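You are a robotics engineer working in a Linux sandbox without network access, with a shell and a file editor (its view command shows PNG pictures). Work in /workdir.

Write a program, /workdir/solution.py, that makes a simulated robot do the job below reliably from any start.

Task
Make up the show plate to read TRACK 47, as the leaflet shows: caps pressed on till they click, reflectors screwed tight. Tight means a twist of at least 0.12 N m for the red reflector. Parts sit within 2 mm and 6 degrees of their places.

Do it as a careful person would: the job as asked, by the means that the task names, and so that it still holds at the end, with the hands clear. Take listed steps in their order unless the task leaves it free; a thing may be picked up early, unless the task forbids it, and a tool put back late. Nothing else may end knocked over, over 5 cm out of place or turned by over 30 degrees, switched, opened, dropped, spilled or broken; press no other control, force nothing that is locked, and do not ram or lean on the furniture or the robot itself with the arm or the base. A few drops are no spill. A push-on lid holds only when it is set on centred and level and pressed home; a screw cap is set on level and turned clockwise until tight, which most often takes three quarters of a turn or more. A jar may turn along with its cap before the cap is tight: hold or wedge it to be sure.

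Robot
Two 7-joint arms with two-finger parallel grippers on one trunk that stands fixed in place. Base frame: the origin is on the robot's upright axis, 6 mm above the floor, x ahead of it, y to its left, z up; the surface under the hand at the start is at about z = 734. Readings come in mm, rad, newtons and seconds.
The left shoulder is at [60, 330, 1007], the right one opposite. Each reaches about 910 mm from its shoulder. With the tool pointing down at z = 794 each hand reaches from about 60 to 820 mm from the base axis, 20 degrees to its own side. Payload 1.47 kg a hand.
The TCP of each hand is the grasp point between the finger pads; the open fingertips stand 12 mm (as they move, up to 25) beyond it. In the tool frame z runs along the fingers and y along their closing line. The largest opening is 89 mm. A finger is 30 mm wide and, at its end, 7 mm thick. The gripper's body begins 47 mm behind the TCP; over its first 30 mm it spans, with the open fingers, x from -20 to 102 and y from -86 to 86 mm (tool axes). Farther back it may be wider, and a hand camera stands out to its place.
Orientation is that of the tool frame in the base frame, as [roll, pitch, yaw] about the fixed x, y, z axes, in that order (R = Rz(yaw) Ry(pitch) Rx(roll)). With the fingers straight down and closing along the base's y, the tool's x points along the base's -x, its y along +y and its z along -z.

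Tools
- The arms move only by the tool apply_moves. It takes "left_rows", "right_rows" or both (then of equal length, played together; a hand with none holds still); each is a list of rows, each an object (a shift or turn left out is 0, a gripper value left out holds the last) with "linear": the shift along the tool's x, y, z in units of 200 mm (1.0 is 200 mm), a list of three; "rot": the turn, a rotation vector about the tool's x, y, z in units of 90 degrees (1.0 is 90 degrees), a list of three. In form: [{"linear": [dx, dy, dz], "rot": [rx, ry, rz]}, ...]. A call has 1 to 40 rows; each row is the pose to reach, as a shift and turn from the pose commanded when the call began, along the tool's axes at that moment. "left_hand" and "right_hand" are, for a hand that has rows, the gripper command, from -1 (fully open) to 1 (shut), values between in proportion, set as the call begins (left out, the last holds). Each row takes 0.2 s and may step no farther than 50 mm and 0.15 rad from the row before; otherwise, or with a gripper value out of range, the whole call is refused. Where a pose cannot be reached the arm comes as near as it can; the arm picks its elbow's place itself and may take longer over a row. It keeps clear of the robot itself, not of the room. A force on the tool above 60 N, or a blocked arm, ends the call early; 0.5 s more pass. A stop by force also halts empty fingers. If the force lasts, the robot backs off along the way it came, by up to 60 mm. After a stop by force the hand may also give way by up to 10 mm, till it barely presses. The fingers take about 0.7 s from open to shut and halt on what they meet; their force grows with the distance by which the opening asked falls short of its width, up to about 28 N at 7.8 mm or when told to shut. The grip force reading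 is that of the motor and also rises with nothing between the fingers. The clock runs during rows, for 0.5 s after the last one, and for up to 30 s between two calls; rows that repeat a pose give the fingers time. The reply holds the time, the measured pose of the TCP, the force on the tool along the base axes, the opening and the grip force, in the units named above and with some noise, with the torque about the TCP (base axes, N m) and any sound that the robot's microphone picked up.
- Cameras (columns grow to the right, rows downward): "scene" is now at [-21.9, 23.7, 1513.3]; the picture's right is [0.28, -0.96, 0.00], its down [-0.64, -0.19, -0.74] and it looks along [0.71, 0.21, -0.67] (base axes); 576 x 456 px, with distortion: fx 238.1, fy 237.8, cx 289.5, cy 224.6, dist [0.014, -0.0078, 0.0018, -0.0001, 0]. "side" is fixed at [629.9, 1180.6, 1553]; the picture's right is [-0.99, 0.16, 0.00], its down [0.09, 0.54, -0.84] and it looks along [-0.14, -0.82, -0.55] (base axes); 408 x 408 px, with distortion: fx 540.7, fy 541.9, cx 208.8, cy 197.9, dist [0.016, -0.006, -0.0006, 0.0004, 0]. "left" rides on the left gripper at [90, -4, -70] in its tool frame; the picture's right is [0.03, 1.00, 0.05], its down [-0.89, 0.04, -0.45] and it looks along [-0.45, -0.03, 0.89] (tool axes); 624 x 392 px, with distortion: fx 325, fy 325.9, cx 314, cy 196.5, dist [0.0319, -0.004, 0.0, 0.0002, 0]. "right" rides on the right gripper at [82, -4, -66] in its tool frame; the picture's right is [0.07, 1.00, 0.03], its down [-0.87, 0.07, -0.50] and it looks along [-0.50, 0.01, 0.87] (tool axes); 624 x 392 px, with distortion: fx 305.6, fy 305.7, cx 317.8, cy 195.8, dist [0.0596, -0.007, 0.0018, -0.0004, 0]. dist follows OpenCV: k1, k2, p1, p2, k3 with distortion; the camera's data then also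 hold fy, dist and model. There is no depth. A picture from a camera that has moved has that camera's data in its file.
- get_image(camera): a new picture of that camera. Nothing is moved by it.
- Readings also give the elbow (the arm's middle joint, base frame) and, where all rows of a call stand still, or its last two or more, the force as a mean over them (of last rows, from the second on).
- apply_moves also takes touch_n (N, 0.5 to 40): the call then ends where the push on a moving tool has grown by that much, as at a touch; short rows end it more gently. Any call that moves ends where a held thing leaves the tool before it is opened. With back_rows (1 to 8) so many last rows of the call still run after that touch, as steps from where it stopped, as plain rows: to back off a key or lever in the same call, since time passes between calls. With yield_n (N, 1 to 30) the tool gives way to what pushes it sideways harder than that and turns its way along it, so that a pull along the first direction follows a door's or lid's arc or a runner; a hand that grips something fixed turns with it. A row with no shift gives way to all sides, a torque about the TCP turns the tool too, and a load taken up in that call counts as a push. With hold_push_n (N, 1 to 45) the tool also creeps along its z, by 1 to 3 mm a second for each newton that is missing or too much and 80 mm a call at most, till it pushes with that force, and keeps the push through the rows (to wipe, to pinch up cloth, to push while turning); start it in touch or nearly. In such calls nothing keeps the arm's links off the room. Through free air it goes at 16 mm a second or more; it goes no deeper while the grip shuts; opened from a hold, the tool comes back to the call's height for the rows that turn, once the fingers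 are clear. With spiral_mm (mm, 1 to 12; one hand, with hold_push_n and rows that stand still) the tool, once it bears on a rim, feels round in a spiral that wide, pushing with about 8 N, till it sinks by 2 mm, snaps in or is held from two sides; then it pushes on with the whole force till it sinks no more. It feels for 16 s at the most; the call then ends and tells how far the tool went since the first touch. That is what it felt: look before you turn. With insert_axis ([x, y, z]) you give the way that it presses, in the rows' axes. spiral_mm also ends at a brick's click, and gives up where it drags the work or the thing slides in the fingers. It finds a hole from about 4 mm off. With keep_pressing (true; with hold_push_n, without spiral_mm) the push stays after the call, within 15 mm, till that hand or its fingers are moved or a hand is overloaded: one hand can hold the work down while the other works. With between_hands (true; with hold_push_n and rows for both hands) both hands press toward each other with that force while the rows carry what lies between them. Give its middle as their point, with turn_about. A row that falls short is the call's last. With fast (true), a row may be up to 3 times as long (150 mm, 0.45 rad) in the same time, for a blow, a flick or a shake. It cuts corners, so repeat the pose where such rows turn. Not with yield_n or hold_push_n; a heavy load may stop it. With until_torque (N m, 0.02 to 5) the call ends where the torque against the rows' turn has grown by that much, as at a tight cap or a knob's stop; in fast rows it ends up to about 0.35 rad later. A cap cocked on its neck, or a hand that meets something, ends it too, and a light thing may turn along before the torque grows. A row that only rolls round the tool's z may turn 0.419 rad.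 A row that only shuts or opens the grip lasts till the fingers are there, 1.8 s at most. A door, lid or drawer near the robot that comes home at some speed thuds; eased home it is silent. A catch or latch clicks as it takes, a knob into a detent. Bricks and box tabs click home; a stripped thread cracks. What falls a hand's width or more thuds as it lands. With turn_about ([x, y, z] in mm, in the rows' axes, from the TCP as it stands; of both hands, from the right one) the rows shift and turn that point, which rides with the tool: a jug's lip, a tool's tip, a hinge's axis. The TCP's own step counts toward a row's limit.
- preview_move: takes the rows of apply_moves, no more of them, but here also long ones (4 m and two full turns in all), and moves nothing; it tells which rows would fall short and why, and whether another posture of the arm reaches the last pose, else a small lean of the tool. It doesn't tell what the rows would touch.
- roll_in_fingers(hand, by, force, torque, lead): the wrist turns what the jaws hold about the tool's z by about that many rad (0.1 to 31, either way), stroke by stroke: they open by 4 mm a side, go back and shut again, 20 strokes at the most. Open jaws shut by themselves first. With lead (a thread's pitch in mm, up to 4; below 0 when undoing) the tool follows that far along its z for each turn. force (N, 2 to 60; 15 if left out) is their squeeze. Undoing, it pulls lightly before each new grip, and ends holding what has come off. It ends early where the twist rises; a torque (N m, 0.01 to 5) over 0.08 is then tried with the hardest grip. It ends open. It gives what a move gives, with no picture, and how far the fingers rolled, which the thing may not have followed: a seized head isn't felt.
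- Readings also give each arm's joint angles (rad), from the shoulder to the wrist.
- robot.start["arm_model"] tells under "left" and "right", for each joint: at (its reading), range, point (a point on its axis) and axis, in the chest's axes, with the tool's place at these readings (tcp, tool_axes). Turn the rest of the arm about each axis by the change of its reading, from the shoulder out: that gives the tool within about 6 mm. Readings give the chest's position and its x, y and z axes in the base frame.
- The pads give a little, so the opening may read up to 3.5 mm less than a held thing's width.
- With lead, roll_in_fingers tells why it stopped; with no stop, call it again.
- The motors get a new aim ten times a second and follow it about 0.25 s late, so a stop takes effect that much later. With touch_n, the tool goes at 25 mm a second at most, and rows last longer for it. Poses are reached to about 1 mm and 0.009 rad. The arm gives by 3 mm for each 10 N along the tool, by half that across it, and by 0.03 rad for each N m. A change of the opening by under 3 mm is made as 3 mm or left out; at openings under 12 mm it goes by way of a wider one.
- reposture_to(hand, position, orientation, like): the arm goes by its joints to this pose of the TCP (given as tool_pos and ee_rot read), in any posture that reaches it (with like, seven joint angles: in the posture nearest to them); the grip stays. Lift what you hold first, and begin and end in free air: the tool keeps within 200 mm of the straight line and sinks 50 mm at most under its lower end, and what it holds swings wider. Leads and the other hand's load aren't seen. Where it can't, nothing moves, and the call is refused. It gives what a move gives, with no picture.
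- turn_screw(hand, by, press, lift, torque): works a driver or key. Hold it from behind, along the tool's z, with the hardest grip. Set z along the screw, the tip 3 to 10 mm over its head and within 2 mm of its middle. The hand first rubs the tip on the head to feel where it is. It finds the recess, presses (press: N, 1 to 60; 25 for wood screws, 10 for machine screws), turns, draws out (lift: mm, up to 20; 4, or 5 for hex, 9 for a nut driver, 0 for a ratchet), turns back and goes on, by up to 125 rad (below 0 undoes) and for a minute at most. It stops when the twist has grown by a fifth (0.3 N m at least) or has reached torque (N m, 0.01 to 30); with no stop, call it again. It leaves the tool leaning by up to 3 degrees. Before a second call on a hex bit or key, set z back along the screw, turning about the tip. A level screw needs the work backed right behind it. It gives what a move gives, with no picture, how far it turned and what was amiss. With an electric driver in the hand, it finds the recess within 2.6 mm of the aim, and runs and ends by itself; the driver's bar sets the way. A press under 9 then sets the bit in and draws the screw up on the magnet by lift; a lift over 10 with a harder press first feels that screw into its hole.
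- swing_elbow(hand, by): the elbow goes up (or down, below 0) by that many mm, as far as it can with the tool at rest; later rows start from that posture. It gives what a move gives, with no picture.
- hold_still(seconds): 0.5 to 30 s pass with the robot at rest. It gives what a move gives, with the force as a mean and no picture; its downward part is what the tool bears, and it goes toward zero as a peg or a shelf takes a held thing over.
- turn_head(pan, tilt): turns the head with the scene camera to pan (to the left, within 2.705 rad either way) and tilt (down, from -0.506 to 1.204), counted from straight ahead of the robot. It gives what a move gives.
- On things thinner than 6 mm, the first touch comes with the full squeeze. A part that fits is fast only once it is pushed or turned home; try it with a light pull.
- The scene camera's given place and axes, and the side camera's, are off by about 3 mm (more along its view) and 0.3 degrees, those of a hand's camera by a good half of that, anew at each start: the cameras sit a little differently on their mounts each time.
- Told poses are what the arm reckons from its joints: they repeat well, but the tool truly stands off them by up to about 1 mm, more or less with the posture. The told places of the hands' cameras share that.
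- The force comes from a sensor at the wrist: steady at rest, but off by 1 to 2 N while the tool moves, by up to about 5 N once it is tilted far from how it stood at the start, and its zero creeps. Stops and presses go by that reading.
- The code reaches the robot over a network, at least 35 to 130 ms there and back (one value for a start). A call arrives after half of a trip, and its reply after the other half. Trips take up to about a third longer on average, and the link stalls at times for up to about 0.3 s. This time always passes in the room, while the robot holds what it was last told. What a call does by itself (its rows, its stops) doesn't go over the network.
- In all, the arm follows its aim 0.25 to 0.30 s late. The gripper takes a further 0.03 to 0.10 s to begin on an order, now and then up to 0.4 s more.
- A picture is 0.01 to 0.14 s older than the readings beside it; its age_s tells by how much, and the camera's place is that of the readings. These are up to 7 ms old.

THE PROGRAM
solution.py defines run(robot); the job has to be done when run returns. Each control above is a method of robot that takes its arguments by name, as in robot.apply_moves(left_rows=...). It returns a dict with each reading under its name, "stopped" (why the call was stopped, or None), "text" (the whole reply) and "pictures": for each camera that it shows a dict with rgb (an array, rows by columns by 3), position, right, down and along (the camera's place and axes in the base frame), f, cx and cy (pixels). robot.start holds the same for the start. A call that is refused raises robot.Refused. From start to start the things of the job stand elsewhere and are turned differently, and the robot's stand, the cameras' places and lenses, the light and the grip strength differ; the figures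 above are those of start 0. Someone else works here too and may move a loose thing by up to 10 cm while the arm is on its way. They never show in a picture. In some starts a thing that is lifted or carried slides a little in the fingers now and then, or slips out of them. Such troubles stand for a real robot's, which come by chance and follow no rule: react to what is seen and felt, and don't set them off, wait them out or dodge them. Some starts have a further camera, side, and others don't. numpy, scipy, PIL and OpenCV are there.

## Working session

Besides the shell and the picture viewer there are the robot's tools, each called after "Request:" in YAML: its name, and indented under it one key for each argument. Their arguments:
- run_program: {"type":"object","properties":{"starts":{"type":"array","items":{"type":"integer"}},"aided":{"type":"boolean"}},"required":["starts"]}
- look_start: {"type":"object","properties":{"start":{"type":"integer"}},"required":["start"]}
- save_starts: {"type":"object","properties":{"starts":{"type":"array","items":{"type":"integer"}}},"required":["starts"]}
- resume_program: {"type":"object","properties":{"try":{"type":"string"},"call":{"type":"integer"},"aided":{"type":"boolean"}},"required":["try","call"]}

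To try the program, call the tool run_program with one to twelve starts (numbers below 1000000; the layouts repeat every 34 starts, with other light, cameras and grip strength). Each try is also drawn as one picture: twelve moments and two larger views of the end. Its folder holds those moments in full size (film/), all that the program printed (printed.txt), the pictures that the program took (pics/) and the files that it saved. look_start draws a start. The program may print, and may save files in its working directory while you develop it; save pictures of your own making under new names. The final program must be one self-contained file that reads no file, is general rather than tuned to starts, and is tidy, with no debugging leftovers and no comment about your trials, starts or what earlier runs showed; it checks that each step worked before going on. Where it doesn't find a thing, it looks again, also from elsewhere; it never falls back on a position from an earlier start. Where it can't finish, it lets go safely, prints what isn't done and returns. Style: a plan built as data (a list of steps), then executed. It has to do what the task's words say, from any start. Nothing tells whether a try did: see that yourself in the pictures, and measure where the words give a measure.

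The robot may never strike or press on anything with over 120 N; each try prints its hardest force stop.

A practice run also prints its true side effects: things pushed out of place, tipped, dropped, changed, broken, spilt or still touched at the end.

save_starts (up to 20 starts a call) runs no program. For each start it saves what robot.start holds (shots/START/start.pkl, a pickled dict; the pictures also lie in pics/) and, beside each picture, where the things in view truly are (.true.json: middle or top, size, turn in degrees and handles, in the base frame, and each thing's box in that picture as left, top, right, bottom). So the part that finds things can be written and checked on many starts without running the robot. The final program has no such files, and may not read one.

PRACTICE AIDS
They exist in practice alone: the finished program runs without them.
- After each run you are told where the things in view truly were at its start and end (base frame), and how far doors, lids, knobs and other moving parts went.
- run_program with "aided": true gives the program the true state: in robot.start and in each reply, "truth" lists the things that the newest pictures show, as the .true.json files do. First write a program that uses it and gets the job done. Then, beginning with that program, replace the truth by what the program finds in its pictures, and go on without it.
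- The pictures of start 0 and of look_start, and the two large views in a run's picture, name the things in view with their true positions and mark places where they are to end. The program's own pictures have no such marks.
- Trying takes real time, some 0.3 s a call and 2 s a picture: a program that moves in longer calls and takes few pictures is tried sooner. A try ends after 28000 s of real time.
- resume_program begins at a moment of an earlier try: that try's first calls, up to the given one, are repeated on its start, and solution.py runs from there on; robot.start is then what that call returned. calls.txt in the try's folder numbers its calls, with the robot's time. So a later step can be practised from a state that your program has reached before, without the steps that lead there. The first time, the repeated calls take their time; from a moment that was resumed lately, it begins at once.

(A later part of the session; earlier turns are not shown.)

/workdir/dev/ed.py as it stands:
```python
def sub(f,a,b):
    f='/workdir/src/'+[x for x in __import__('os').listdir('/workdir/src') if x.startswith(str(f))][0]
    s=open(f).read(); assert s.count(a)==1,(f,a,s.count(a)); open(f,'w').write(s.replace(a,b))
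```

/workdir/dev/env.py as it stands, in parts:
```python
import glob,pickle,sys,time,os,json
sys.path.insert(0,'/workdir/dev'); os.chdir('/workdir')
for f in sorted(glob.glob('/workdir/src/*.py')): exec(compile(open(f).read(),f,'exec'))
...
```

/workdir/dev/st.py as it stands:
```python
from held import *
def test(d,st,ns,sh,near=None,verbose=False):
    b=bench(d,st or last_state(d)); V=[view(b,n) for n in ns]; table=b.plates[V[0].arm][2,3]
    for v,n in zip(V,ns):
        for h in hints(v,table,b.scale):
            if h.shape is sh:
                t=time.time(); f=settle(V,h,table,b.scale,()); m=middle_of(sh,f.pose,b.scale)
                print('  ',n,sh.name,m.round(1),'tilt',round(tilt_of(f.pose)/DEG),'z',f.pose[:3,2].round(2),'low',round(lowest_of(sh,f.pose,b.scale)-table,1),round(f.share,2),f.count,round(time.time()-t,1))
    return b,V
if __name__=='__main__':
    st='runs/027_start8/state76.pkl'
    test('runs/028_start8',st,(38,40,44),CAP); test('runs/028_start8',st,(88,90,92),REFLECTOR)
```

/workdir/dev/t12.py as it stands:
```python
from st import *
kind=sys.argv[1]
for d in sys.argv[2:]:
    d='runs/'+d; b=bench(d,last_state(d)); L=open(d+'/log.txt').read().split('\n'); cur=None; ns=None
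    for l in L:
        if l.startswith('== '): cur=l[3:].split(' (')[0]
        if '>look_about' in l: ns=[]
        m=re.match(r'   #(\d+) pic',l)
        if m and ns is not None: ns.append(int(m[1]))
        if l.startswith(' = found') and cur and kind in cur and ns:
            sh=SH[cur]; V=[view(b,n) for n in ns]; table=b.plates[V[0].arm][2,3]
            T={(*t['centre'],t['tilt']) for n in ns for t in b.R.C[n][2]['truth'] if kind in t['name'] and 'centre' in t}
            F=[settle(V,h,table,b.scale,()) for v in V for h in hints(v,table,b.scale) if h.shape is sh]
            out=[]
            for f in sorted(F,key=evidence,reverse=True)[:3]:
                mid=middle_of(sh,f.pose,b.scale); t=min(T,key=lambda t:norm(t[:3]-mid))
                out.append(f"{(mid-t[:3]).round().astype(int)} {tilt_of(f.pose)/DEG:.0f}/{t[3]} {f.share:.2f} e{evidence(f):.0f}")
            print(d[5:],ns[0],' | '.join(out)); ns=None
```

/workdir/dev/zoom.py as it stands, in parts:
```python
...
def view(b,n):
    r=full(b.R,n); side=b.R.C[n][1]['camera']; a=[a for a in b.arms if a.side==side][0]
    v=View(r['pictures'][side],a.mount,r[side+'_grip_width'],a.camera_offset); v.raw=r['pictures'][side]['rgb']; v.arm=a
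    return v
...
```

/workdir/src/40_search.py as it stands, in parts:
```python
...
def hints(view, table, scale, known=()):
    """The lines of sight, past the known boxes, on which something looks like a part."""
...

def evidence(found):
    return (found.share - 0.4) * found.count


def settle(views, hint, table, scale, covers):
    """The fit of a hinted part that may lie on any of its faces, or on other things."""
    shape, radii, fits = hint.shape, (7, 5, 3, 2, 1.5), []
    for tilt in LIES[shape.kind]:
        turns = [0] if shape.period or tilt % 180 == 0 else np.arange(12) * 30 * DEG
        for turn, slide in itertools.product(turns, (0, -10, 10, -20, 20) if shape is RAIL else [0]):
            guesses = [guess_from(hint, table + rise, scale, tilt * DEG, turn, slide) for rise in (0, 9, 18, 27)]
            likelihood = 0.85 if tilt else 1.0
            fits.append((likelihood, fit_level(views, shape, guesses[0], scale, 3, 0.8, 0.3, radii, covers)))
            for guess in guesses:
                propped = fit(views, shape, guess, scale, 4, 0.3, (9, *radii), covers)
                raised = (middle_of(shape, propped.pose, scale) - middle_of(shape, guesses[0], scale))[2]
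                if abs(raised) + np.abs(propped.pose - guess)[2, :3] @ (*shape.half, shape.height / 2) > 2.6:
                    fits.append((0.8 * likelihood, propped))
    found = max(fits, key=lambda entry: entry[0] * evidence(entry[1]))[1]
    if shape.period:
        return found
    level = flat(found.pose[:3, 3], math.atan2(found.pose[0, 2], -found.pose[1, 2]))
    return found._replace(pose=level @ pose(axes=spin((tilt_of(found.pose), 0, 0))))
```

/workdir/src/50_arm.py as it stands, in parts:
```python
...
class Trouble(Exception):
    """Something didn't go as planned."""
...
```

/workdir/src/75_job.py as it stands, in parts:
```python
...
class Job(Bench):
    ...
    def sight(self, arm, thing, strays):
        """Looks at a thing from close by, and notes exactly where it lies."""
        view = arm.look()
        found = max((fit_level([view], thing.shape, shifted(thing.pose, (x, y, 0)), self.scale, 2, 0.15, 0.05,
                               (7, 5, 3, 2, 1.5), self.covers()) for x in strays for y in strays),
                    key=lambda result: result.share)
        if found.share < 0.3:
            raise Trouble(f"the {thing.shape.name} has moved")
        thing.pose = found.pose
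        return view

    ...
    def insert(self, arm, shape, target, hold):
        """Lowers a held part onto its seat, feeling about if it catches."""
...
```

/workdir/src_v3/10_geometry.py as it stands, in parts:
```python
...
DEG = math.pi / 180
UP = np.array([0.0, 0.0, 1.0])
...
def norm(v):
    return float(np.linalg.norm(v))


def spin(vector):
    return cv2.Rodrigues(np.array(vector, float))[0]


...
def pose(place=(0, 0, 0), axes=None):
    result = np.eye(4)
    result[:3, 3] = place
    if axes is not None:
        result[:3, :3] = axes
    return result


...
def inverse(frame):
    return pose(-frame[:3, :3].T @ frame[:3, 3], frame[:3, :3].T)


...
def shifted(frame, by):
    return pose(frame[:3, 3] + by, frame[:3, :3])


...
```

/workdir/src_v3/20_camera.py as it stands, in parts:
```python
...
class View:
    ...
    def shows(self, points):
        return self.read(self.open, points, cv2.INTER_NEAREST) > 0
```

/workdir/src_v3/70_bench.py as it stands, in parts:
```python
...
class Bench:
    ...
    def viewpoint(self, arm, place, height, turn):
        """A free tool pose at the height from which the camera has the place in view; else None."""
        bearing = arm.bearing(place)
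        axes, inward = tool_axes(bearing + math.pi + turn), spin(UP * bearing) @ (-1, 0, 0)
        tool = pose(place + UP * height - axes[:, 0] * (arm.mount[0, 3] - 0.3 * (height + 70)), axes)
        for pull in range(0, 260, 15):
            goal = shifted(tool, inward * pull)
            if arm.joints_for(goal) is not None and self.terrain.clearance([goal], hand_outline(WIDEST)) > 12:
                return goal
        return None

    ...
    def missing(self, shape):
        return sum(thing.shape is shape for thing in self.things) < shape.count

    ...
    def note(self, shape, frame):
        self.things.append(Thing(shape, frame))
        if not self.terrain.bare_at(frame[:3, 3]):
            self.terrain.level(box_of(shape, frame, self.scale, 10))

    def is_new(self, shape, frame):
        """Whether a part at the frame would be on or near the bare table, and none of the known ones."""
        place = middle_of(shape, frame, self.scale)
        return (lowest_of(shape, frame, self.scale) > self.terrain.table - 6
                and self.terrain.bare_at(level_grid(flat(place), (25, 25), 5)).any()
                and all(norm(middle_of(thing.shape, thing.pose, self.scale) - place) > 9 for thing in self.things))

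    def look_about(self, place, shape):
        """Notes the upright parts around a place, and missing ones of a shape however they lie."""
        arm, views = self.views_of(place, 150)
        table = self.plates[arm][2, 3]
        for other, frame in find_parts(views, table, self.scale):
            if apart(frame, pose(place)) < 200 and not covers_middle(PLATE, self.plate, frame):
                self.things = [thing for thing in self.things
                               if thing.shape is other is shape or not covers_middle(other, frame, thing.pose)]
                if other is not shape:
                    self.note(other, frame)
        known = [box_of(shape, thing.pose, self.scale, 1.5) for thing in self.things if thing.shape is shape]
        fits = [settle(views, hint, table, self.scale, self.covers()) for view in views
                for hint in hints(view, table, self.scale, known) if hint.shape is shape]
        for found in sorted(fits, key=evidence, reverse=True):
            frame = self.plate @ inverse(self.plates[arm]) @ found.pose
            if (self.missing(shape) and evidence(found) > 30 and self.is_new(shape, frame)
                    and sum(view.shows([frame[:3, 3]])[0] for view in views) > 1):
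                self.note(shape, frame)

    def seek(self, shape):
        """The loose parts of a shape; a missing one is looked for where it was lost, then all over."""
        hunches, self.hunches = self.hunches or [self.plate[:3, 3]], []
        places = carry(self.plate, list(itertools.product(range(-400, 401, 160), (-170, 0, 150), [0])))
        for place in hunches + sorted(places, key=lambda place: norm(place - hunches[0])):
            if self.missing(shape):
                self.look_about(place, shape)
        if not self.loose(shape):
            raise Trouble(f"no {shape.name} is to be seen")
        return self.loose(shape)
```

Request:
run_program:
  starts: [13,14,15,16,18,19,20,21]
  aided: true

```text
start 13: the program ran to its end; ended at 1042 s after 553 calls; force stops 0; side effects: none; picture: runs/036_start13/film.png
truly, at the start (base frame, mm): letter t tile middle [389.0, 126.0, 736.0], turned -150.0 degrees; letter r tile middle [634.0, 265.0, 736.0], turned -171.0 degrees; letter a tile middle [730.0, 430.0, 736.0], turned -14.0 degrees; letter c tile middle [476.0, 323.0, 736.0], turned -133.0 degrees; letter k tile middle [564.0, 452.0, 736.0], turned 170.0 degrees; figure four tile middle [733.0, 318.0, 736.0], turned 141.0 degrees; figure seven tile middle [410.0, 347.0, 736.0], turned 5.0 degrees; clamp rail middle [699.0, 75.0, 736.0], turned -84.0 degrees; clamp rail middle [590.0, -152.0, 736.0], turned 163.0 degrees; black push cap middle [781.0, -13.0, 737.0], turned 140.0 degrees; black push cap middle [744.0, -95.0, 737.0], turned 133.0 degrees; black push cap middle [532.0, -271.0, 737.0], turned -138.0 degrees; black push cap middle [671.0, -231.0, 737.0], turned -54.0 degrees; red reflector middle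 [454.0, 45.0, 740.0], turned -154.0 degrees; red reflector middle [472.0, -15.0, 740.0], turned 132.0 degrees; figure one tile middle [551.0, 297.0, 736.0], turned -75.0 degrees
truly, at the end (base frame, mm): letter t tile middle [616.0, 144.0, 743.0], turned -85.0 degrees; letter r tile middle [619.0, 116.0, 743.0], turned -85.0 degrees; letter a tile middle [621.0, 89.0, 743.0], turned -85.0 degrees; letter c tile middle [624.0, 61.0, 743.0], turned -85.0 degrees; letter k tile middle [626.0, 33.0, 743.0], turned -85.0 degrees; figure four tile middle [629.0, -4.0, 743.0], turned -85.0 degrees; figure seven tile middle [632.0, -31.0, 743.0], turned -85.0 degrees; clamp rail middle [593.0, 54.0, 746.0], turned -85.0 degrees; clamp rail middle [655.0, 58.0, 746.0], turned 95.0 degrees; black push cap middle [782.0, 61.0, 737.0], turned 143.0 degrees; black push cap middle [648.0, 135.0, 758.0], turned 48.0 degrees; red reflector middle [454.0, 45.0, 740.0], turned -154.0 degrees; red reflector middle [472.0, -15.0, 740.0], turned 132.0 degrees; figure one tile middle [551.0, 297.0, 736.0], turned -75.0 degrees; purple bolt pot middle [477.0, 496.0, 760.0], turned -63.0 degrees; letter p tile middle [610.0, 360.0, 736.0], turned -46.0 degrees
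Once more, since the cap has moved.
Once more, since the cap has moved.
Once more, since the cap has moved.
Once more, since the cap has moved.
Stopped, since neither hand can get at the cap. Not done: press the bottom right cap on; screw the left reflector tight; screw the right reflector tight.

start 14: the program ran to its end; ended at 1245 s after 696 calls; force stops 0; side effects: none; picture: runs/036_start14/film.png
truly, at the start (base frame, mm): letter t tile middle [394.0, 158.0, 748.0], turned -94.0 degrees; letter r tile middle [462.0, -46.0, 748.0], turned -145.0 degrees; letter a tile middle [589.0, 341.0, 748.0], turned -57.0 degrees; letter c tile middle [380.0, 48.0, 748.0], turned -155.0 degrees; letter k tile middle [708.0, 389.0, 748.0], turned -149.0 degrees; figure four tile middle [631.0, 236.0, 748.0], turned -39.0 degrees; figure seven tile middle [493.0, 201.0, 748.0], turned -95.0 degrees; clamp rail middle [693.0, 69.0, 748.0], turned -82.0 degrees; clamp rail middle [730.0, 150.0, 748.0], turned -80.0 degrees; black push cap middle [467.0, -193.0, 748.0], turned 157.0 degrees; black push cap middle [445.0, 57.0, 748.0], turned 111.0 degrees; black push cap middle [578.0, -354.0, 748.0], turned -32.0 degrees; black push cap middle [544.0, -214.0, 748.0], turned 83.0 degrees; red reflector middle [504.0, -125.0, 751.0], turned -158.0 degrees; red reflector middle [778.0, -240.0, 751.0], turned 44.0 degrees; figure one tile middle [557.0, 278.0, 748.0], turned -112.0 degrees
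truly, at the end (base frame, mm): letter t tile middle [609.0, 79.0, 754.0], turned -88.0 degrees; letter r tile middle [610.0, 52.0, 754.0], turned -88.0 degrees; letter a tile middle [611.0, 25.0, 754.0], turned -88.0 degrees; letter c tile middle [612.0, -2.0, 754.0], turned -88.0 degrees; letter k tile middle [613.0, -30.0, 754.0], turned -88.0 degrees; figure four tile middle [614.0, -66.0, 754.0], turned -88.0 degrees; figure seven tile middle [615.0, -93.0, 754.0], turned -88.0 degrees; clamp rail middle [582.0, -8.0, 757.0], turned -88.0 degrees; clamp rail middle [642.0, -6.0, 757.0], turned -88.0 degrees; black push cap middle [645.0, -81.0, 769.0], turned 159.0 degrees; black push cap middle [640.0, 69.0, 769.0], turned 113.0 degrees; black push cap middle [580.0, 67.0, 769.0], turned 15.0 degrees; black push cap middle [585.0, -83.0, 769.0], turned 85.0 degrees; red reflector middle [608.0, 108.0, 765.0], turned -99.0 degrees; red reflector middle [616.0, -123.0, 765.0], turned 104.0 degrees; figure one tile middle [557.0, 278.0, 748.0], turned -112.0 degrees
Once more, since the part slipped from the left hand.
Once more, since the part slipped from the left hand.
Once more, since the tile A has moved.
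Once more, since the part slipped from the left hand.
Done: the plate reads TRACK 47.

start 15: the program ran to its end; ended at 1221 s after 628 calls; force stops 0; side effects: none; picture: runs/036_start15/film.png
truly, at the start (base frame, mm): letter t tile middle [715.0, 155.0, 739.0], turned -77.0 degrees; letter r tile middle [390.0, 197.0, 739.0], turned 145.0 degrees; letter a tile middle [584.0, 277.0, 739.0], turned -155.0 degrees; letter c tile middle [451.0, -78.0, 739.0], turned -87.0 degrees; letter k tile middle [319.0, 71.0, 739.0], turned 1.0 degrees; figure four tile middle [640.0, 77.0, 739.0], turned 38.0 degrees; figure seven tile middle [731.0, 252.0, 739.0], turned -68.0 degrees; clamp rail middle [706.0, -123.0, 740.0], turned 76.0 degrees; clamp rail middle [727.0, -244.0, 740.0], turned -96.0 degrees; black push cap middle [741.0, -369.0, 740.0], turned 2.0 degrees; black push cap middle [458.0, -211.0, 740.0], turned 142.0 degrees; black push cap middle [681.0, -401.0, 740.0], turned -148.0 degrees; black push cap middle [540.0, -329.0, 740.0], turned -146.0 degrees; red reflector middle [509.0, -449.0, 743.0], turned 27.0 degrees; red reflector middle [540.0, -369.0, 743.0], turned 25.0 degrees; figure one tile middle [492.0, 139.0, 739.0], turned -74.0 degrees
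truly, at the end (base frame, mm): letter t tile middle [562.0, -30.0, 746.0], turned -89.0 degrees; letter r tile middle [562.0, -57.0, 746.0], turned -89.0 degrees; letter a tile middle [563.0, -84.0, 746.0], turned -89.0 degrees; letter c tile middle [563.0, -111.0, 746.0], turned -89.0 degrees; letter k tile middle [564.0, -137.0, 746.0], turned -89.0 degrees; figure four tile middle [565.0, -174.0, 746.0], turned -89.0 degrees; figure seven tile middle [565.0, -200.0, 746.0], turned -89.0 degrees; clamp rail middle [533.0, -116.0, 749.0], turned 91.0 degrees; clamp rail middle [593.0, -115.0, 749.0], turned -89.0 degrees; black push cap middle [594.0, -188.0, 760.0], turned 52.0 degrees; black push cap middle [591.0, -41.0, 760.0], turned 143.0 degrees; black push cap middle [532.0, -42.0, 760.0], turned -100.0 degrees; black push cap middle [535.0, -190.0, 760.0], turned 169.0 degrees; red reflector middle [561.0, -1.0, 757.0], turned 60.0 degrees; red reflector middle [566.0, -229.0, 757.0], turned 145.0 degrees; purple bolt pot middle [511.0, 328.0, 765.0], turned -111.0 degrees
Once more, since the tile R has moved.
Once more, since the reflector has slid in the fingers.
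Done: the plate reads TRACK 47.

start 16: the program ran to its end; ended at 1128 s after 597 calls; force stops 0; side effects: none; picture: runs/036_start16/film.png
truly, at the start (base frame, mm): letter t tile middle [681.0, 135.0, 748.0], turned -40.0 degrees; letter r tile middle [433.0, -81.0, 748.0], turned -153.0 degrees; letter a tile middle [499.0, 257.0, 748.0], turned -102.0 degrees; letter c tile middle [609.0, 309.0, 748.0], turned 88.0 degrees; letter k tile middle [728.0, 97.0, 748.0], turned -95.0 degrees; figure four tile middle [506.0, 119.0, 748.0], turned -16.0 degrees; figure seven tile middle [791.0, 174.0, 748.0], turned -104.0 degrees; clamp rail middle [683.0, -138.0, 748.0], turned -92.0 degrees; clamp rail middle [745.0, -127.0, 748.0], turned -96.0 degrees; black push cap middle [707.0, -338.0, 749.0], turned -83.0 degrees; black push cap middle [737.0, -269.0, 749.0], turned 50.0 degrees; black push cap middle [511.0, -104.0, 749.0], turned 4.0 degrees; black push cap middle [471.0, -184.0, 749.0], turned 27.0 degrees; red reflector middle [545.0, 39.0, 751.0], turned 165.0 degrees; red reflector middle [483.0, -347.0, 751.0], turned -78.0 degrees; figure one tile middle [582.0, 136.0, 748.0], turned -77.0 degrees
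truly, at the end (base frame, mm): letter t tile middle [614.0, -17.0, 755.0], turned -96.0 degrees; letter r tile middle [611.0, -45.0, 755.0], turned -96.0 degrees; letter a tile middle [608.0, -73.0, 755.0], turned -96.0 degrees; letter c tile middle [605.0, -101.0, 755.0], turned -96.0 degrees; letter k tile middle [602.0, -128.0, 755.0], turned -96.0 degrees; figure four tile middle [598.0, -166.0, 755.0], turned -96.0 degrees; figure seven tile middle [595.0, -193.0, 755.0], turned -96.0 degrees; clamp rail middle [635.0, -108.0, 758.0], turned -96.0 degrees; clamp rail middle [574.0, -102.0, 758.0], turned -96.0 degrees; black push cap middle [582.0, -26.0, 770.0], turned -44.0 degrees; black push cap middle [566.0, -178.0, 770.0], turned 44.0 degrees; black push cap middle [643.0, -32.0, 770.0], turned -2.0 degrees; black push cap middle [627.0, -185.0, 770.0], turned 21.0 degrees; red reflector middle [592.0, -223.0, 766.0], turned -68.0 degrees; red reflector middle [617.0, 12.0, 766.0], turned 94.0 degrees; purple bolt pot middle [614.0, 381.0, 772.0], turned -123.0 degrees
Done: the plate reads TRACK 47.

start 18: the program ran to its end; ended at 1106 s after 565 calls; force stops 0; side effects: none; picture: runs/036_start18/film.png
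truly, at the start (base frame, mm): letter t tile middle [317.0, 245.0, 746.0], turned -24.0 degrees; letter r tile middle [692.0, 188.0, 746.0], turned -122.0 degrees; letter a tile middle [744.0, 286.0, 746.0], turned -174.0 degrees; letter c tile middle [392.0, 211.0, 746.0], turned 1.0 degrees; letter k tile middle [609.0, 244.0, 746.0], turned 2.0 degrees; figure four tile middle [547.0, 352.0, 746.0], turned 104.0 degrees; figure seven tile middle [382.0, 374.0, 746.0], turned 129.0 degrees; clamp rail middle [650.0, 56.0, 747.0], turned -100.0 degrees; clamp rail middle [729.0, 2.0, 747.0], turned -82.0 degrees; black push cap middle [347.0, 4.0, 747.0], turned -56.0 degrees; black push cap middle [452.0, -117.0, 747.0], turned -154.0 degrees; black push cap middle [659.0, -195.0, 747.0], turned 46.0 degrees; black push cap middle [681.0, -4.0, 747.0], turned 87.0 degrees; red reflector middle [554.0, -280.0, 750.0], turned 86.0 degrees; red reflector middle [567.0, -232.0, 750.0], turned 81.0 degrees; figure one tile middle [479.0, 298.0, 746.0], turned -73.0 degrees
truly, at the end (base frame, mm): letter t tile middle [564.0, 115.0, 753.0], turned -91.0 degrees; letter r tile middle [563.0, 87.0, 753.0], turned -91.0 degrees; letter a tile middle [563.0, 59.0, 753.0], turned -91.0 degrees; letter c tile middle [562.0, 31.0, 753.0], turned -91.0 degrees; letter k tile middle [562.0, 3.0, 753.0], turned -91.0 degrees; figure four tile middle [561.0, -35.0, 753.0], turned -91.0 degrees; figure seven tile middle [560.0, -63.0, 753.0], turned -91.0 degrees; clamp rail middle [594.0, 25.0, 756.0], turned -91.0 degrees; clamp rail middle [531.0, 26.0, 756.0], turned -91.0 degrees; black push cap middle [533.0, 104.0, 768.0], turned -12.0 degrees; black push cap middle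 [592.0, -52.0, 768.0], turned -155.0 degrees; black push cap middle [530.0, -51.0, 768.0], turned 45.0 degrees; black push cap middle [595.0, 103.0, 768.0], turned 86.0 degrees; red reflector middle [560.0, -93.0, 765.0], turned 31.0 degrees; red reflector middle [565.0, 145.0, 765.0], turned -64.0 degrees; figure one tile middle [479.0, 298.0, 746.0], turned -73.0 degrees
Done: the plate reads TRACK 47.

start 19: the program ran to its end; ended at 1170 s after 632 calls; force stops 0; side effects: none; picture: runs/036_start19/film.png
truly, at the start (base frame, mm): letter t tile middle [708.0, 120.0, 741.0], turned -155.0 degrees; letter r tile middle [630.0, 114.0, 741.0], turned -80.0 degrees; letter a tile middle [832.0, 246.0, 741.0], turned 48.0 degrees; letter c tile middle [449.0, -35.0, 741.0], turned -144.0 degrees; letter k tile middle [523.0, 244.0, 741.0], turned -76.0 degrees; figure four tile middle [497.0, 185.0, 741.0], turned -1.0 degrees; figure seven tile middle [783.0, 150.0, 741.0], turned 111.0 degrees; clamp rail middle [457.0, -207.0, 741.0], turned -70.0 degrees; clamp rail middle [706.0, -71.0, 741.0], turned -92.0 degrees; black push cap middle [662.0, -227.0, 742.0], turned 146.0 degrees; black push cap middle [767.0, -205.0, 742.0], turned -106.0 degrees; black push cap middle [597.0, -242.0, 742.0], turned -54.0 degrees; black push cap middle [555.0, -258.0, 742.0], turned 50.0 degrees; red reflector middle [733.0, -242.0, 745.0], turned 17.0 degrees; red reflector middle [482.0, -121.0, 745.0], turned 26.0 degrees; figure one tile middle [643.0, 207.0, 741.0], turned -89.0 degrees
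truly, at the end (base frame, mm): letter t tile middle [613.0, 13.0, 748.0], turned -96.0 degrees; letter r tile middle [610.0, -14.0, 748.0], turned -96.0 degrees; letter a tile middle [607.0, -40.0, 748.0], turned -96.0 degrees; letter c tile middle [604.0, -67.0, 748.0], turned -96.0 degrees; letter k tile middle [601.0, -94.0, 748.0], turned -96.0 degrees; figure four tile middle [598.0, -129.0, 748.0], turned -96.0 degrees; figure seven tile middle [595.0, -156.0, 748.0], turned -96.0 degrees; clamp rail middle [574.0, -68.0, 751.0], turned -96.0 degrees; clamp rail middle [633.0, -74.0, 751.0], turned -96.0 degrees; black push cap middle [566.0, -142.0, 762.0], turned 158.0 degrees; red reflector middle [592.0, -184.0, 759.0], turned 65.0 degrees; red reflector middle [616.0, 42.0, 759.0], turned 74.0 degrees; purple bolt pot middle [628.0, 400.0, 763.0], turned -95.0 degrees; gold bolt pot middle [581.0, 474.0, 763.0], turned -37.0 degrees; figure one tile middle [643.0, 207.0, 741.0], turned -89.0 degrees; letter p tile middle [679.0, 281.0, 741.0], turned -134.0 degrees
Once more, since the tile C has moved.
Done: the plate reads TRACK 47.

start 20: the program ran to its end; ended at 1176 s after 649 calls; force stops 0; side effects: none; picture: runs/036_start20/film.png
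truly, at the start (base frame, mm): letter t tile middle [381.0, -68.0, 739.0], turned -17.0 degrees; letter r tile middle [426.0, -141.0, 739.0], turned 36.0 degrees; letter a tile middle [624.0, 197.0, 739.0], turned 31.0 degrees; letter c tile middle [335.0, 45.0, 739.0], turned -118.0 degrees; letter k tile middle [461.0, 263.0, 739.0], turned 162.0 degrees; figure four tile middle [716.0, 199.0, 739.0], turned -72.0 degrees; figure seven tile middle [742.0, 269.0, 739.0], turned 101.0 degrees; clamp rail middle [662.0, -37.0, 740.0], turned -84.0 degrees; clamp rail middle [735.0, -96.0, 740.0], turned -85.0 degrees; black push cap middle [515.0, -92.0, 740.0], turned -104.0 degrees; black push cap middle [622.0, -279.0, 740.0], turned 76.0 degrees; black push cap middle [553.0, -335.0, 740.0], turned -7.0 degrees; black push cap middle [474.0, -259.0, 740.0], turned 144.0 degrees; red reflector middle [484.0, -17.0, 743.0], turned -90.0 degrees; red reflector middle [597.0, -312.0, 743.0], turned 128.0 degrees; figure one tile middle [498.0, 192.0, 739.0], turned -39.0 degrees
truly, at the end (base frame, mm): letter t tile middle [575.0, 57.0, 746.0], turned -88.0 degrees; letter r tile middle [576.0, 29.0, 746.0], turned -88.0 degrees; letter a tile middle [578.0, 0.0, 746.0], turned -88.0 degrees; letter c tile middle [578.0, -28.0, 746.0], turned -88.0 degrees; letter k tile middle [580.0, -57.0, 746.0], turned -88.0 degrees; figure four tile middle [582.0, -96.0, 746.0], turned -88.0 degrees; figure seven tile middle [582.0, -124.0, 746.0], turned -87.0 degrees; clamp rail middle [611.0, -32.0, 749.0], turned -88.0 degrees; clamp rail middle [547.0, -35.0, 749.0], turned -88.0 degrees; black push cap middle [551.0, -114.0, 761.0], turned 33.0 degrees; black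 push cap middle [614.0, -111.0, 761.0], turned 78.0 degrees; black push cap middle [544.0, 44.0, 761.0], turned 40.0 degrees; black push cap middle [607.0, 47.0, 761.0], turned 147.0 degrees; red reflector middle [573.0, 88.0, 758.0], turned -23.0 degrees; red reflector middle [584.0, -155.0, 758.0], turned -165.0 degrees; purple bolt pot middle [512.0, 388.0, 761.0], turned -75.0 degrees
Once more, since the part slipped from the left hand.
Done: the plate reads TRACK 47.

start 21: the program ran to its end; ended at 1124 s after 613 calls; force stops 0; side effects: none; picture: runs/036_start21/film.png
truly, at the start (base frame, mm): letter t tile middle [423.0, 107.0, 751.0], turned -115.0 degrees; letter r tile middle [518.0, 368.0, 751.0], turned -179.0 degrees; letter a tile middle [688.0, 136.0, 751.0], turned -66.0 degrees; letter c tile middle [695.0, 376.0, 751.0], turned -102.0 degrees; letter k tile middle [626.0, 260.0, 751.0], turned -70.0 degrees; figure four tile middle [392.0, 275.0, 751.0], turned 158.0 degrees; figure seven tile middle [632.0, 189.0, 751.0], turned 90.0 degrees; clamp rail middle [407.0, -76.0, 751.0], turned -111.0 degrees; clamp rail middle [711.0, -19.0, 751.0], turned -81.0 degrees; black push cap middle [668.0, -217.0, 752.0], turned 63.0 degrees; black push cap middle [556.0, -382.0, 752.0], turned 25.0 degrees; black push cap middle [504.0, -148.0, 752.0], turned 53.0 degrees; black push cap middle [730.0, -236.0, 752.0], turned 144.0 degrees; red reflector middle [510.0, -285.0, 755.0], turned -7.0 degrees; red reflector middle [608.0, -241.0, 755.0], turned 108.0 degrees; figure one tile middle [520.0, 289.0, 751.0], turned -55.0 degrees
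truly, at the end (base frame, mm): letter t tile middle [582.0, 99.0, 758.0], turned -92.0 degrees; letter r tile middle [581.0, 72.0, 758.0], turned -92.0 degrees; letter a tile middle [580.0, 44.0, 758.0], turned -92.0 degrees; letter c tile middle [578.0, 16.0, 758.0], turned -92.0 degrees; letter k tile middle [577.0, -12.0, 758.0], turned -92.0 degrees; figure four tile middle [576.0, -49.0, 758.0], turned -92.0 degrees; figure seven tile middle [575.0, -77.0, 758.0], turned -92.0 degrees; clamp rail middle [609.0, 10.0, 761.0], turned -92.0 degrees; clamp rail middle [548.0, 12.0, 761.0], turned -92.0 degrees; black push cap middle [606.0, -67.0, 773.0], turned 60.0 degrees; black push cap middle [612.0, 87.0, 773.0], turned 68.0 degrees; black push cap middle [550.0, 89.0, 773.0], turned -39.0 degrees; black push cap middle [544.0, -64.0, 773.0], turned -173.0 degrees; red reflector middle [574.0, -107.0, 769.0], turned 103.0 degrees; red reflector middle [582.0, 129.0, 769.0], turned 128.0 degrees; figure one tile middle [520.0, 289.0, 751.0], turned -55.0 degrees
Done: the plate reads TRACK 47.
```

```bash
cd /workdir; W=170 dev/E 036_start13 | sed -n '/== cap (78.15, -31/,$p' | sed 's/ -> .*//'; grep -A8 'take cap' runs/036_start13/log.txt | grep pic | tail -6
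```

```text
== cap (78.15, -31.6, 20.3) call 514
 = take cap left STAGE [619.73 355.31 743.65] [137. 0. 37.3] grip [-90. -43. 180.] [-0. 24. -2.]
 sight9 cap 0.38 [-9.47 0.83 0.7] [-0. 2. 0.] at [612.9 348.7 744.7]
 gap[take] cap 2.40
 sight1 cap 0.15 [0. 0. 0.] [0. 0. 0.] at [612.9 348.7 744.7]
!! TROUBLE the cap has moved
 >look_about [613. 349. 745.]
 settle cap [781.75 64.71 731.98] [0. 0. 180.] low 0.5 share 1.00/76
 = found [('cap', '[512.97 490.26 741.34] [100.8 0. 96.2]')]
 = SLOW choose 23.0
 = take cap left STAGE [512.97 490.26 741.34] [100.8 0. 96.2] grip [-90. -79. -180.] [-0. 23. 11.]
 sight9 cap 0.42 [-5.11 -1.24 -8.36] [-0. -1.3 -0.] at [505.1 484.3 740.4]
 gap[take] cap -0.41
 sight1 cap 0.22 [0. 0. 0.] [0. 0. 0.] at [505.1 484.3 740.4]
!! TROUBLE the cap has moved
 >look_about [505. 484. 740.]
 settle cap [239.84 254.15 734.87] [50.4 0. -83.9] low -1.6 share 0.41/200
 = found []
 >look_about [587. 455. 731.]
 settle cap [654.09 189.94 738.35] [90. -0. -79.6] low 0.4 share 0.70/76
 = found [('cap', '[198.9 616.54 743.68] [125.1 0. 81.7]')]
 = SLOW choose 42.1
   #396 pic
   #436 pic
   #476 pic
   #518 pic
   #534 pic
   #538 pic
```

```bash
cd /workdir && W=170 dev/E 036_start13 | sed -n '/== cap (-78.15, 31/,/== cap (78.15, -31/p' | sed 's/ -> .*//' | grep -v 'gap\|sight1'; grep '>look_about\|settle\|= found' runs/036_start13/log.txt | sed 's/  */ /g' | awk '/settle/{split($NF,a,"/"); if((a[1]-0.4)*a[2]>15) print; next}{print}' | cut -c1-110 | head -40
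```

```text
== cap (-78.15, 31.6, 20.3) call 347
 = take cap right STAGE [780.22 -13.74 731.47] [0. 0. 0.] grip [60. 24. -0.] [0. 0. 30.]
 sight9 cap 0.17 [0. 0. 0.] [0. 0. 0.] at [780.2 -13.7 731.8]
!! TROUBLE the cap has moved
 >look_about [780. -14. 732.]
 settle cap [635.85 -7.26 754.9] [82.5 0. 5.2] low 16.7 share 0.49/190
 = found [('cap', '[674.9 48.31 733.38] [76.6 -0.1 -84.2]')]
 = SLOW choose 42.2
 = take cap left STAGE [674.9 48.31 733.38] [76.6 -0.1 -84.2] grip [90. -45. 0.] [-0. 24. 13.]
 sight9 cap 0.00 [0. 0. 0.] [0. 0. 0.] at [674.9 48.3 733.4]
!! TROUBLE the cap has moved
 >look_about [675. 48. 733.]
 settle cap [670.29 -45.36 762.64] [82.2 0. 100.8] low 24.8 share 0.56/102
 = found [('cap', '[619.73 355.31 743.65] [137. 0. 37.3]')]
 = SLOW choose 41.2
 = take cap right STAGE [743.96 -93.65 731.48] [0. 0. 0.] grip [0. 8. 0.] [-3. 0. 28.]
 sight9 cap 1.00 [-0.43 -2.3 -0.02] [0. 0. 0.] at [743.5 -96. 731.8]
 = take cap left final [532.29 46.96 731.81] [0. 0.1 -84.8] grip [-120. -0. 0.] [0. 0. 29.]
 sight9 cap 1.00 [0.45 -0.28 -0.] [0. 0. 0.] at [532. 46.5 731.5]
== cap (-78.15, -31.6, 20.3) call 432
 = take cap right final [532.1 -271.01 731.48] [0. 0. 0.] grip [165. -0. 0.] [0. 0. 29.]
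 sight9 cap 1.00 [1.29 -0.47 -0.02] [0. 0. 0.] at [533.4 -271.5 731.8]
== cap (78.15, 31.6, 20.3) call 473
 = take cap right final [669.87 -232.18 731.48] [0. 0. 0.] grip [-165. -0. 0.] [0. 0. 29.]
 sight9 cap 1.00 [1.68 0.78 -0.02] [0. 0. 0.] at [671.5 -231.4 731.8]
== cap (78.15, -31.6, 20.3) call 514
 >look_about [780. -14. 732.]
 settle cap [659.34 127.63 737.75] [ 63.7 -0. -86.2] low 0.1 share 0.74/58
 settle cap [660.78 124.26 739.85] [ 63.4 0. -84.9] low 2.3 share 0.73/60
 settle cap [685.23 96.06 762.71] [ 64.4 0. -84.6] low 25.1 share 0.82/76
 settle cap [662.59 101.08 739.28] [ 63.3 0. -85.3] low 1.7 share 0.75/59
 settle cap [681.94 91.96 754.87] [ 68. 0. -85.4] low 17.1 share 0.70/100
 settle cap [686.93 76.34 762.17] [ 64.4 0. -85.5] low 24.5 share 0.82/76
 settle cap [686.76 68.46 760.66] [ 63.8 0. -85.5] low 23.0 share 0.80/76
 settle cap [686.51 65.25 759.59] [ 63.8 0. -84.6] low 22.0 share 0.82/76
 settle cap [665.66 70.14 739.76] [ 63.3 0. -85.5] low 2.2 share 0.73/60
 settle cap [666.73 61.17 740.33] [ 64. 0. -85.1] low 2.7 share 0.75/60
 settle cap [675.19 46.99 733.7 ] [ 76.6 0. -84.4] low -4.4 share 0.63/153
 settle cap [668.27 38.7 740.19] [ 70.1 0. -84.2] low 2.3 share 0.74/92
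 settle cap [658.57 35.94 744.63] [108.2 0. 97.3] low 2.9 share 0.80/69
 settle cap [673.25 18.64 770.57] [104.2 0. 95.8] low 29.5 share 0.56/176
 settle cap [643.87 6.81 765.25] [ 81.7 0. -175. ] low 27.0 share 0.60/159
 settle cap [660.22 12.31 743.34] [111.5 0. 95.6] low 1.1 share 0.79/67
 settle cap [629.16 5.42 765.86] [ 82.7 0. -175.4] low 27.6 share 0.62/136
 settle cap [670.26 3.85 737.27] [ 65.6 0. -84.1] low -0.4 share 0.67/107
 settle cap [670.13 4.45 737.07] [ 65.2 -0. -84.4] low -0.6 share 0.69/105
 settle cap [624.14 -1.06 744.24] [83.6 0. 90.7] low 6.0 share 0.83/35
 settle cap [672.77 -7.36 742.11] [ 87.5 0. -85.6] low 3.8 share 0.60/149
 settle cap [673.49 -15.58 742.17] [ 87.4 0. -85.8] low 3.9 share 0.59/151
 settle cap [669.86 -42.28 741.54] [ 106.6 0. -174.5] low 0.1 share 0.63/126
 settle cap [619.95 104.94 742.08] [117. 0. 5.5] low -0.9 share 0.98/43
 settle cap [782.58 59.97 731.23] [ 0. 0. 180.] low -0.6 share 0.99/92
 settle cap [643.15 9.22 745.85] [ 63.3 0. -174.9] low 8.3 share 0.60/80
 settle cap [631.01 20.56 742.98] [106.9 0. 1.4] low 1.5 share 0.54/115
 settle cap [632.9 18.24 754.96] [97.8 0. 6. ] low 15.1 share 0.56/114
 settle cap [614.5 6.87 749.64] [ 78.4 0. -177.3] low 11.5 share 0.59/116
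 settle cap [619.63 19.44 743.65] [106.8 0. 2.9] low 2.2 share 0.56/115
 settle cap [635.85 -7.26 754.9 ] [82.5 0. 5.2] low 16.7 share 0.49/190
 = found [('cap', '[674.9 48.31 733.38] [ 76.6 -0.1 -84.2]')]
 >look_about [675. 48. 733.]
 settle cap [625.41 355.12 733.79] [ 25.4 -0. -125.6] low -0.5 share 0.57/152
 settle cap [621.82 346.5 742.75] [ 90.2 0. -49.2] low 4.8 share 0.52/152
 settle cap [571.18 281.75 737.6 ] [ 123.3 0. -158.1] low -5.8 share 0.49/200
 settle cap [580.14 245.54 770.46] [ 80.4 0. -58.3] low 32.6 share 0.59/152
 settle cap [552.39 259.62 750.48] [ 15.3 -0. 171.1] low 17.3 share 0.56/152
 settle cap [945.91 208.69 755.51] [112.6 0. 19.3] low 13.5 share 0.70/76
```

```bash
cd /workdir && cat > /tmp/e.py <<'E'
import sys; sys.path.insert(0,'/workdir/dev')
from ed import *
sub(40,'''def evidence(found):
    return (found.share - 0.4) * found.count
''','''def evidence(shape, found):
    """How many more edge points were found than clutter would give; it easily mimics a round part."""
    return (found.share - (0.4 if shape.period else 0.65)) * found.count
''')
sub(40,'evidence(entry[1])','evidence(shape, entry[1])')
sub(70,'''        for pull in range(0, 260, 15):
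            goal = shifted(tool, inward * pull)
''','''        for step in range(18):
            lean = np.clip(step - 3, 0, 6)
            swing = pose(place, spin(np.cross(UP, inward) * lean * 4 * DEG)) @ pose(-place)
            goal = shifted(swing @ tool, inward * 15 * (step - lean))
''')
sub(70,'''        """Notes the upright parts around a place, and missing ones of a shape however they lie."""''',
'''        """Notes the upright parts around a place, and missing ones of a shape however they lie.

        Tells the places where one was only glimpsed.
        """''')
sub(70,'''                for hint in hints(view, table, self.scale, known) if hint.shape is shape]
        for found in sorted(fits, key=evidence, reverse=True):
            frame = self.plate @ inverse(self.plates[arm]) @ found.pose
            if (self.missing(shape) and evidence(found) > 30 and self.is_new(shape, frame)
                    and sum(view.shows([frame[:3, 3]])[0] for view in views) > 1):
                self.note(shape, frame)
''','''                for hint in hints(view, table, self.scale, known)
                if hint.shape is shape and norm((view.eye + hint.sight - place)[:2]) < 200]
        glimpses = []
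        for found in sorted(fits, key=lambda found: -evidence(shape, found)):
            frame = self.plate @ inverse(self.plates[arm]) @ found.pose
            if self.missing(shape) and self.is_new(shape, frame):
                if evidence(shape, found) > 30 and sum(view.shows([frame[:3, 3]])[0] for view in views) > 1:
                    self.note(shape, frame)
                elif evidence(shape, found) > 15:
                    glimpses.append(frame[:3, 3])
        return glimpses
''')
sub(70,'''            if self.missing(shape):
                self.look_about(place, shape)
''','''            glimpses = self.look_about(place, shape) if self.missing(shape) else []
            if glimpses and self.missing(shape):
                self.look_about(glimpses[0], shape)
''')
sub(75,'''        if found.share < 0.3:
            raise Trouble(f"the {thing.shape.name} has moved")''','''        if found.share < (0.3 if thing.shape.period else 0.45):
            raise Trouble(f"the {thing.shape.name} has moved")''')
E
python3 /tmp/e.py; sed -i 's/key=evidence,reverse=True)\[:3\]/key=lambda f:-evidence(sh,f))[:int(os.environ.get("N",3))]/; s/{evidence(f):/{evidence(sh,f):/' dev/t12.py; python3 dev/t12.py cap $(cd runs; ls -d 032*) 034_start7 | cut -c1-150;  python3 dev/t12.py reflector $(cd runs; ls -d 032*) 034_start11 036_start15 | cut -c1-150; cat runs/03[346]*/log.txt | grep ' sight' | awk '{k=$1" "$2; n[k]++; a[k]=a[k]" "$3} END{for(k in a){cmd="echo "a[k]" | tr \" \" \"\\n\" | sort -n | head -12 | tr \"\\n\" \" \""; printf "%s n=%d: ",k,n[k]; system(cmd); print ""}}'
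```

```text
034_start7 492 [ 0  0 -1] 0/0 0.98 e76 | [ 0  0 -1] 0/0 0.98 e76 | [ 0  0 -1] 0/0 0.98 e76
034_start11 776 [0 0 1] 3/0 0.99 e61 | [0 0 1] 3/0 0.99 e61 | [0 0 1] 3/0 0.98 e60
036_start15 525 [-1  1  1] 0/0 0.97 e58 | [-1  1  1] 0/0 0.97 e58 | [-1  1  1] 0/0 0.97 e57
sight1 rail n=69: 0.00 0.30 0.36 0.38 0.39 0.39 0.40 0.40 0.42 0.42 0.43 0.44 
sight9 rail n=70: 0.41 0.45 0.51 0.53 0.53 0.55 0.56 0.56 0.56 0.59 0.60 0.60 
sight1 reflector n=45: 0.75 0.78 0.82 0.82 0.83 0.83 0.84 0.85 0.85 0.85 0.85 0.85 
sight1 cap n=91: 0.15 0.22 0.54 0.67 0.67 0.70 0.72 0.72 0.74 0.74 0.75 0.76 
sight9 tile n=228: 0.00 0.00 0.02 0.60 0.63 0.63 0.65 0.66 0.67 0.69 0.70 0.70 
sight9 reflector n=45: 0.70 0.78 0.82 0.87 0.88 0.90 0.90 0.92 0.92 0.92 0.92 0.92 
sight1 tile n=225: 0.12 0.19 0.39 0.42 0.42 0.42 0.43 0.43 0.45 0.46 0.46 0.47 
sight9 cap n=94: 0.00 0.17 0.24 0.38 0.42 0.92 0.92 0.95 0.95 0.96 0.96 0.96 
```

```bash
cd /workdir && ls -d runs/032*; W=120 dev/E $(cd runs; ls -d 032*|head -1) | grep '^==\|sight' | cut -c1-24 | tr '\n' ';'; echo; grep -B12 -A1 'sight1 tile 0.1\|sight1 rail 0.00' runs/03[346]*/log.txt | grep 'take\|sight\|TROUBLE' | sed 's/  */ /g; s/ -> .*//' | cut -c1-150; sed -i 's/if l.startswith(.== .): cur=.*/if l.startswith("  settle"): cur=l[9:].split(" [")[0]/' dev/t12.py;  python3 dev/t12.py cap $(cd runs; ls -d 032*) | cut -c1-150;  python3 dev/t12.py reflector $(cd runs; ls -d 032*) | cut -c1-150
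```

```text
runs/032_start8
 sight9 cap 1.00 [-0.33 ; sight1 cap 0.58 [0.3 0.; sight9 reflector 0.75 [; sight1 reflector 0.71 [; sight9 reflector 0.74 [; sight1 reflector 0.72 [; sight9 reflector 0.61 [; sight1 reflector 0.52 [; sight9 reflector 0.65 [; sight1 reflector 0.51 [; sight9 reflector 0.72 [; sight1 reflector 0.73 [; sight9 reflector 0.60 [; sight1 reflector 0.51 [;
runs/033_start10/log.txt- sight9 tile 0.98 [-0.14 0.02 -0.03] [0. 0. 0.1] at [854. 220.4 745.8]
runs/033_start10/log.txt- gap[take] tile 2.83
runs/033_start10/log.txt: sight1 tile 0.19 [0. 0. 0.] [0. 0. 0.] at [854. 220.4 745.8]
runs/033_start10/log.txt-!! TROUBLE the tile 4 has moved
runs/034_start5/log.txt- sight9 rail 0.89 [-1.43 -0.14 -0.04] [ 0. 0. -0.8] at [754.5 -11.8 732.9]
runs/034_start5/log.txt: sight1 rail 0.00 [0. 0. 0.] [0. 0. 0.] at [754.5 -11.8 733.2]
runs/034_start5/log.txt-!! TROUBLE the rail has moved
runs/036_start14/log.txt- = take tile A left STAGE [588.85 340.95 743.24] [ 0. 0. -56.7] grip [90. -0. 0.] [ 0. -12. 26.]
runs/036_start14/log.txt- sight9 tile 0.98 [ 0.27 -0.32 0.02] [0. 0. 0.] at [588.7 340.5 743.3]
runs/036_start14/log.txt: sight1 tile 0.12 [0. 0. 0.] [0. 0. 0.] at [588.7 340.5 742.9]
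runs/036_start14/log.txt-!! TROUBLE the tile A has moved
032_start8 4 [ 0  0 -1] 0/0 0.96 e71 | [ 0  0 -1] 0/0 0.96 e71 | [ 0  0 -1] 0/0 0.96 e71
032_start8 41 [ 0  0 -1] 0/0 0.91 e59 | [ 0  0 -1] 0/0 0.90 e58 | [ 0  0 -1] 0/0 0.90 e58
032_start8 10 [ 0 -1  0] 180/180 0.76 e25 | [ 0 -1  0] 180/180 0.76 e25 | [193  61  33] 143/180 0.57 e-7
032_start8 73 [ 0 -1 -1] 90/90 0.78 e40 | [ 0 -1 -1] 90/90 0.78 e39 | [ 0 -1 -1] 90/90 0.78 e38
032_start8 106 [ 0  0 -1] 90/90 0.80 e45 | [ 0  0 -1] 90/90 0.80 e44 | [ 2 -2  0] 58/90 0.62 e-4
032_start8 130 [  1 315   5] 90/180 0.92 e7 | [193  97  -2] 150/90 0.60 e-3 | [-328   71   28] 180/180 0.00 e-18
032_start8 164 [-1  0  0] 0/0 0.83 e32 | [-1  0  0] 0/0 0.82 e31 | [-1  0  0] 0/0 0.82 e30
032_start8 189 [-1  0 -1] 90/90 0.80 e44 | [-1  0 -1] 90/90 0.79 e43 | [-1  0 -1] 90/90 0.79 e42
032_start8 229 [0 1 0] 0/0 0.93 e50 | [0 1 0] 0/0 0.92 e48 | [0 1 0] 0/0 0.92 e48
```

```bash
cd /workdir && cat > /tmp/e.py <<'E'
import sys; sys.path.insert(0,'/workdir/dev')
from ed import *
sub(40,'''    """How many more edge points were found than clutter would give; it easily mimics a round part."""
    return (found.share - (0.4 if shape.period else 0.65)) * found.count
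''','''    """How many more edge points were found than clutter would give."""
    return (found.share - {"cap": 0.65, "reflector": 0.55}.get(shape.kind, 0.45)) * found.count
''')
sub(75,'(0.3 if thing.shape.period else 0.45)','0.3')
E
python3 /tmp/e.py; python3 dev/st.py | awk '$(NF-2)>0.6' | sed 's/  */ /g' | cut -c1-110 | head -20; ls runs/036_start13/*.pkl | tr '\n' ' ' | sed 's/runs.036_start13.//g'
```

```text
 38 cap [710.8 8.5 751.2] tilt 32 z [ 0.52 -0.11 0.84] low -5.2 0.82 76 0.5
 38 cap [481.7 7.9 754.2] tilt 90 z [-1. -0.05 0. ] low -0.3 0.76 276 1.0
 38 cap [637. 11. 769.3] tilt 38 z [ 0.62 -0.04 0.79] low 12.7 0.67 76 0.5
 38 cap [635.4 -3.2 769.8] tilt 39 z [ 0.62 -0.04 0.78] low 13.1 0.7 76 0.5
 38 cap [634.5 -23.6 769.4] tilt 38 z [ 0.62 -0.05 0.79] low 12.7 0.64 74 0.4
 38 cap [635.3 -28.7 768.5] tilt 37 z [ 0.6 -0.04 0.8 ] low 11.9 0.62 74 0.5
 38 cap [639.5 -33.3 763.1] tilt 141 z [-0.63 0.04 -0.77] low 6.4 0.64 100 0.5
 38 cap [668. -45.3 770.6] tilt 28 z [ 0.46 -0.09 0.88] low 14.3 0.75 76 0.5
 38 cap [415. -86.6 753.1] tilt 0 z [0. 0. 1.] low -0.9 0.94 180 1.0
 38 cap [ 522. -183.8 756.8] tilt 79 z [0.14 0.97 0.18] low 1.4 0.64 83 0.7
 38 cap [ 465.2 -250.5 753.9] tilt 0 z [0. 0. 1.] low -0.1 1.0 123 0.7
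 40 cap [481.7 7.9 754.2] tilt 90 z [-1. -0.05 0. ] low -0.3 0.75 276 1.0
 40 cap [ 523.9 -144.6 783.7] tilt 101 z [-0.98 0.08 -0.19] low 28.2 0.85 39 0.6
 40 cap [ 465.2 -250.4 754. ] tilt 0 z [0. 0. 1.] low -0.0 1.0 123 0.7
 40 cap [ 465.2 -250.7 753.8] tilt 0 z [0. 0. 1.] low -0.2 1.0 123 0.7
 44 cap [481.7 7.9 754.2] tilt 90 z [-1. -0.05 0. ] low -0.3 0.75 276 1.0
 44 cap [415.1 -86.6 753.1] tilt 0 z [0. 0. 1.] low -0.9 0.94 180 0.9
 90 reflector [425.2 -74.3 758.7] tilt 91 z [ 0.01 1. -0.02] low -1.2 0.75 277 1.9
 92 reflector [425.8 14.7 756.1] tilt 180 z [ 0. -0. -1.] low -0.3 0.69 131 1.3
 92 reflector [425.3 -74.3 758.7] tilt 90 z [0.01 1. 0. ] low -1.1 0.76 275 1.9
calls.pkl state100.pkl state123.pkl state165.pkl state188.pkl state211.pkl state239.pkl state262.pkl state271.pkl state295.pkl state338.pkl state347.pkl state353.pkl state365.pkl state432.pkl state473.pkl state514.pkl state525.pkl state540.pkl state77.pkl 
```

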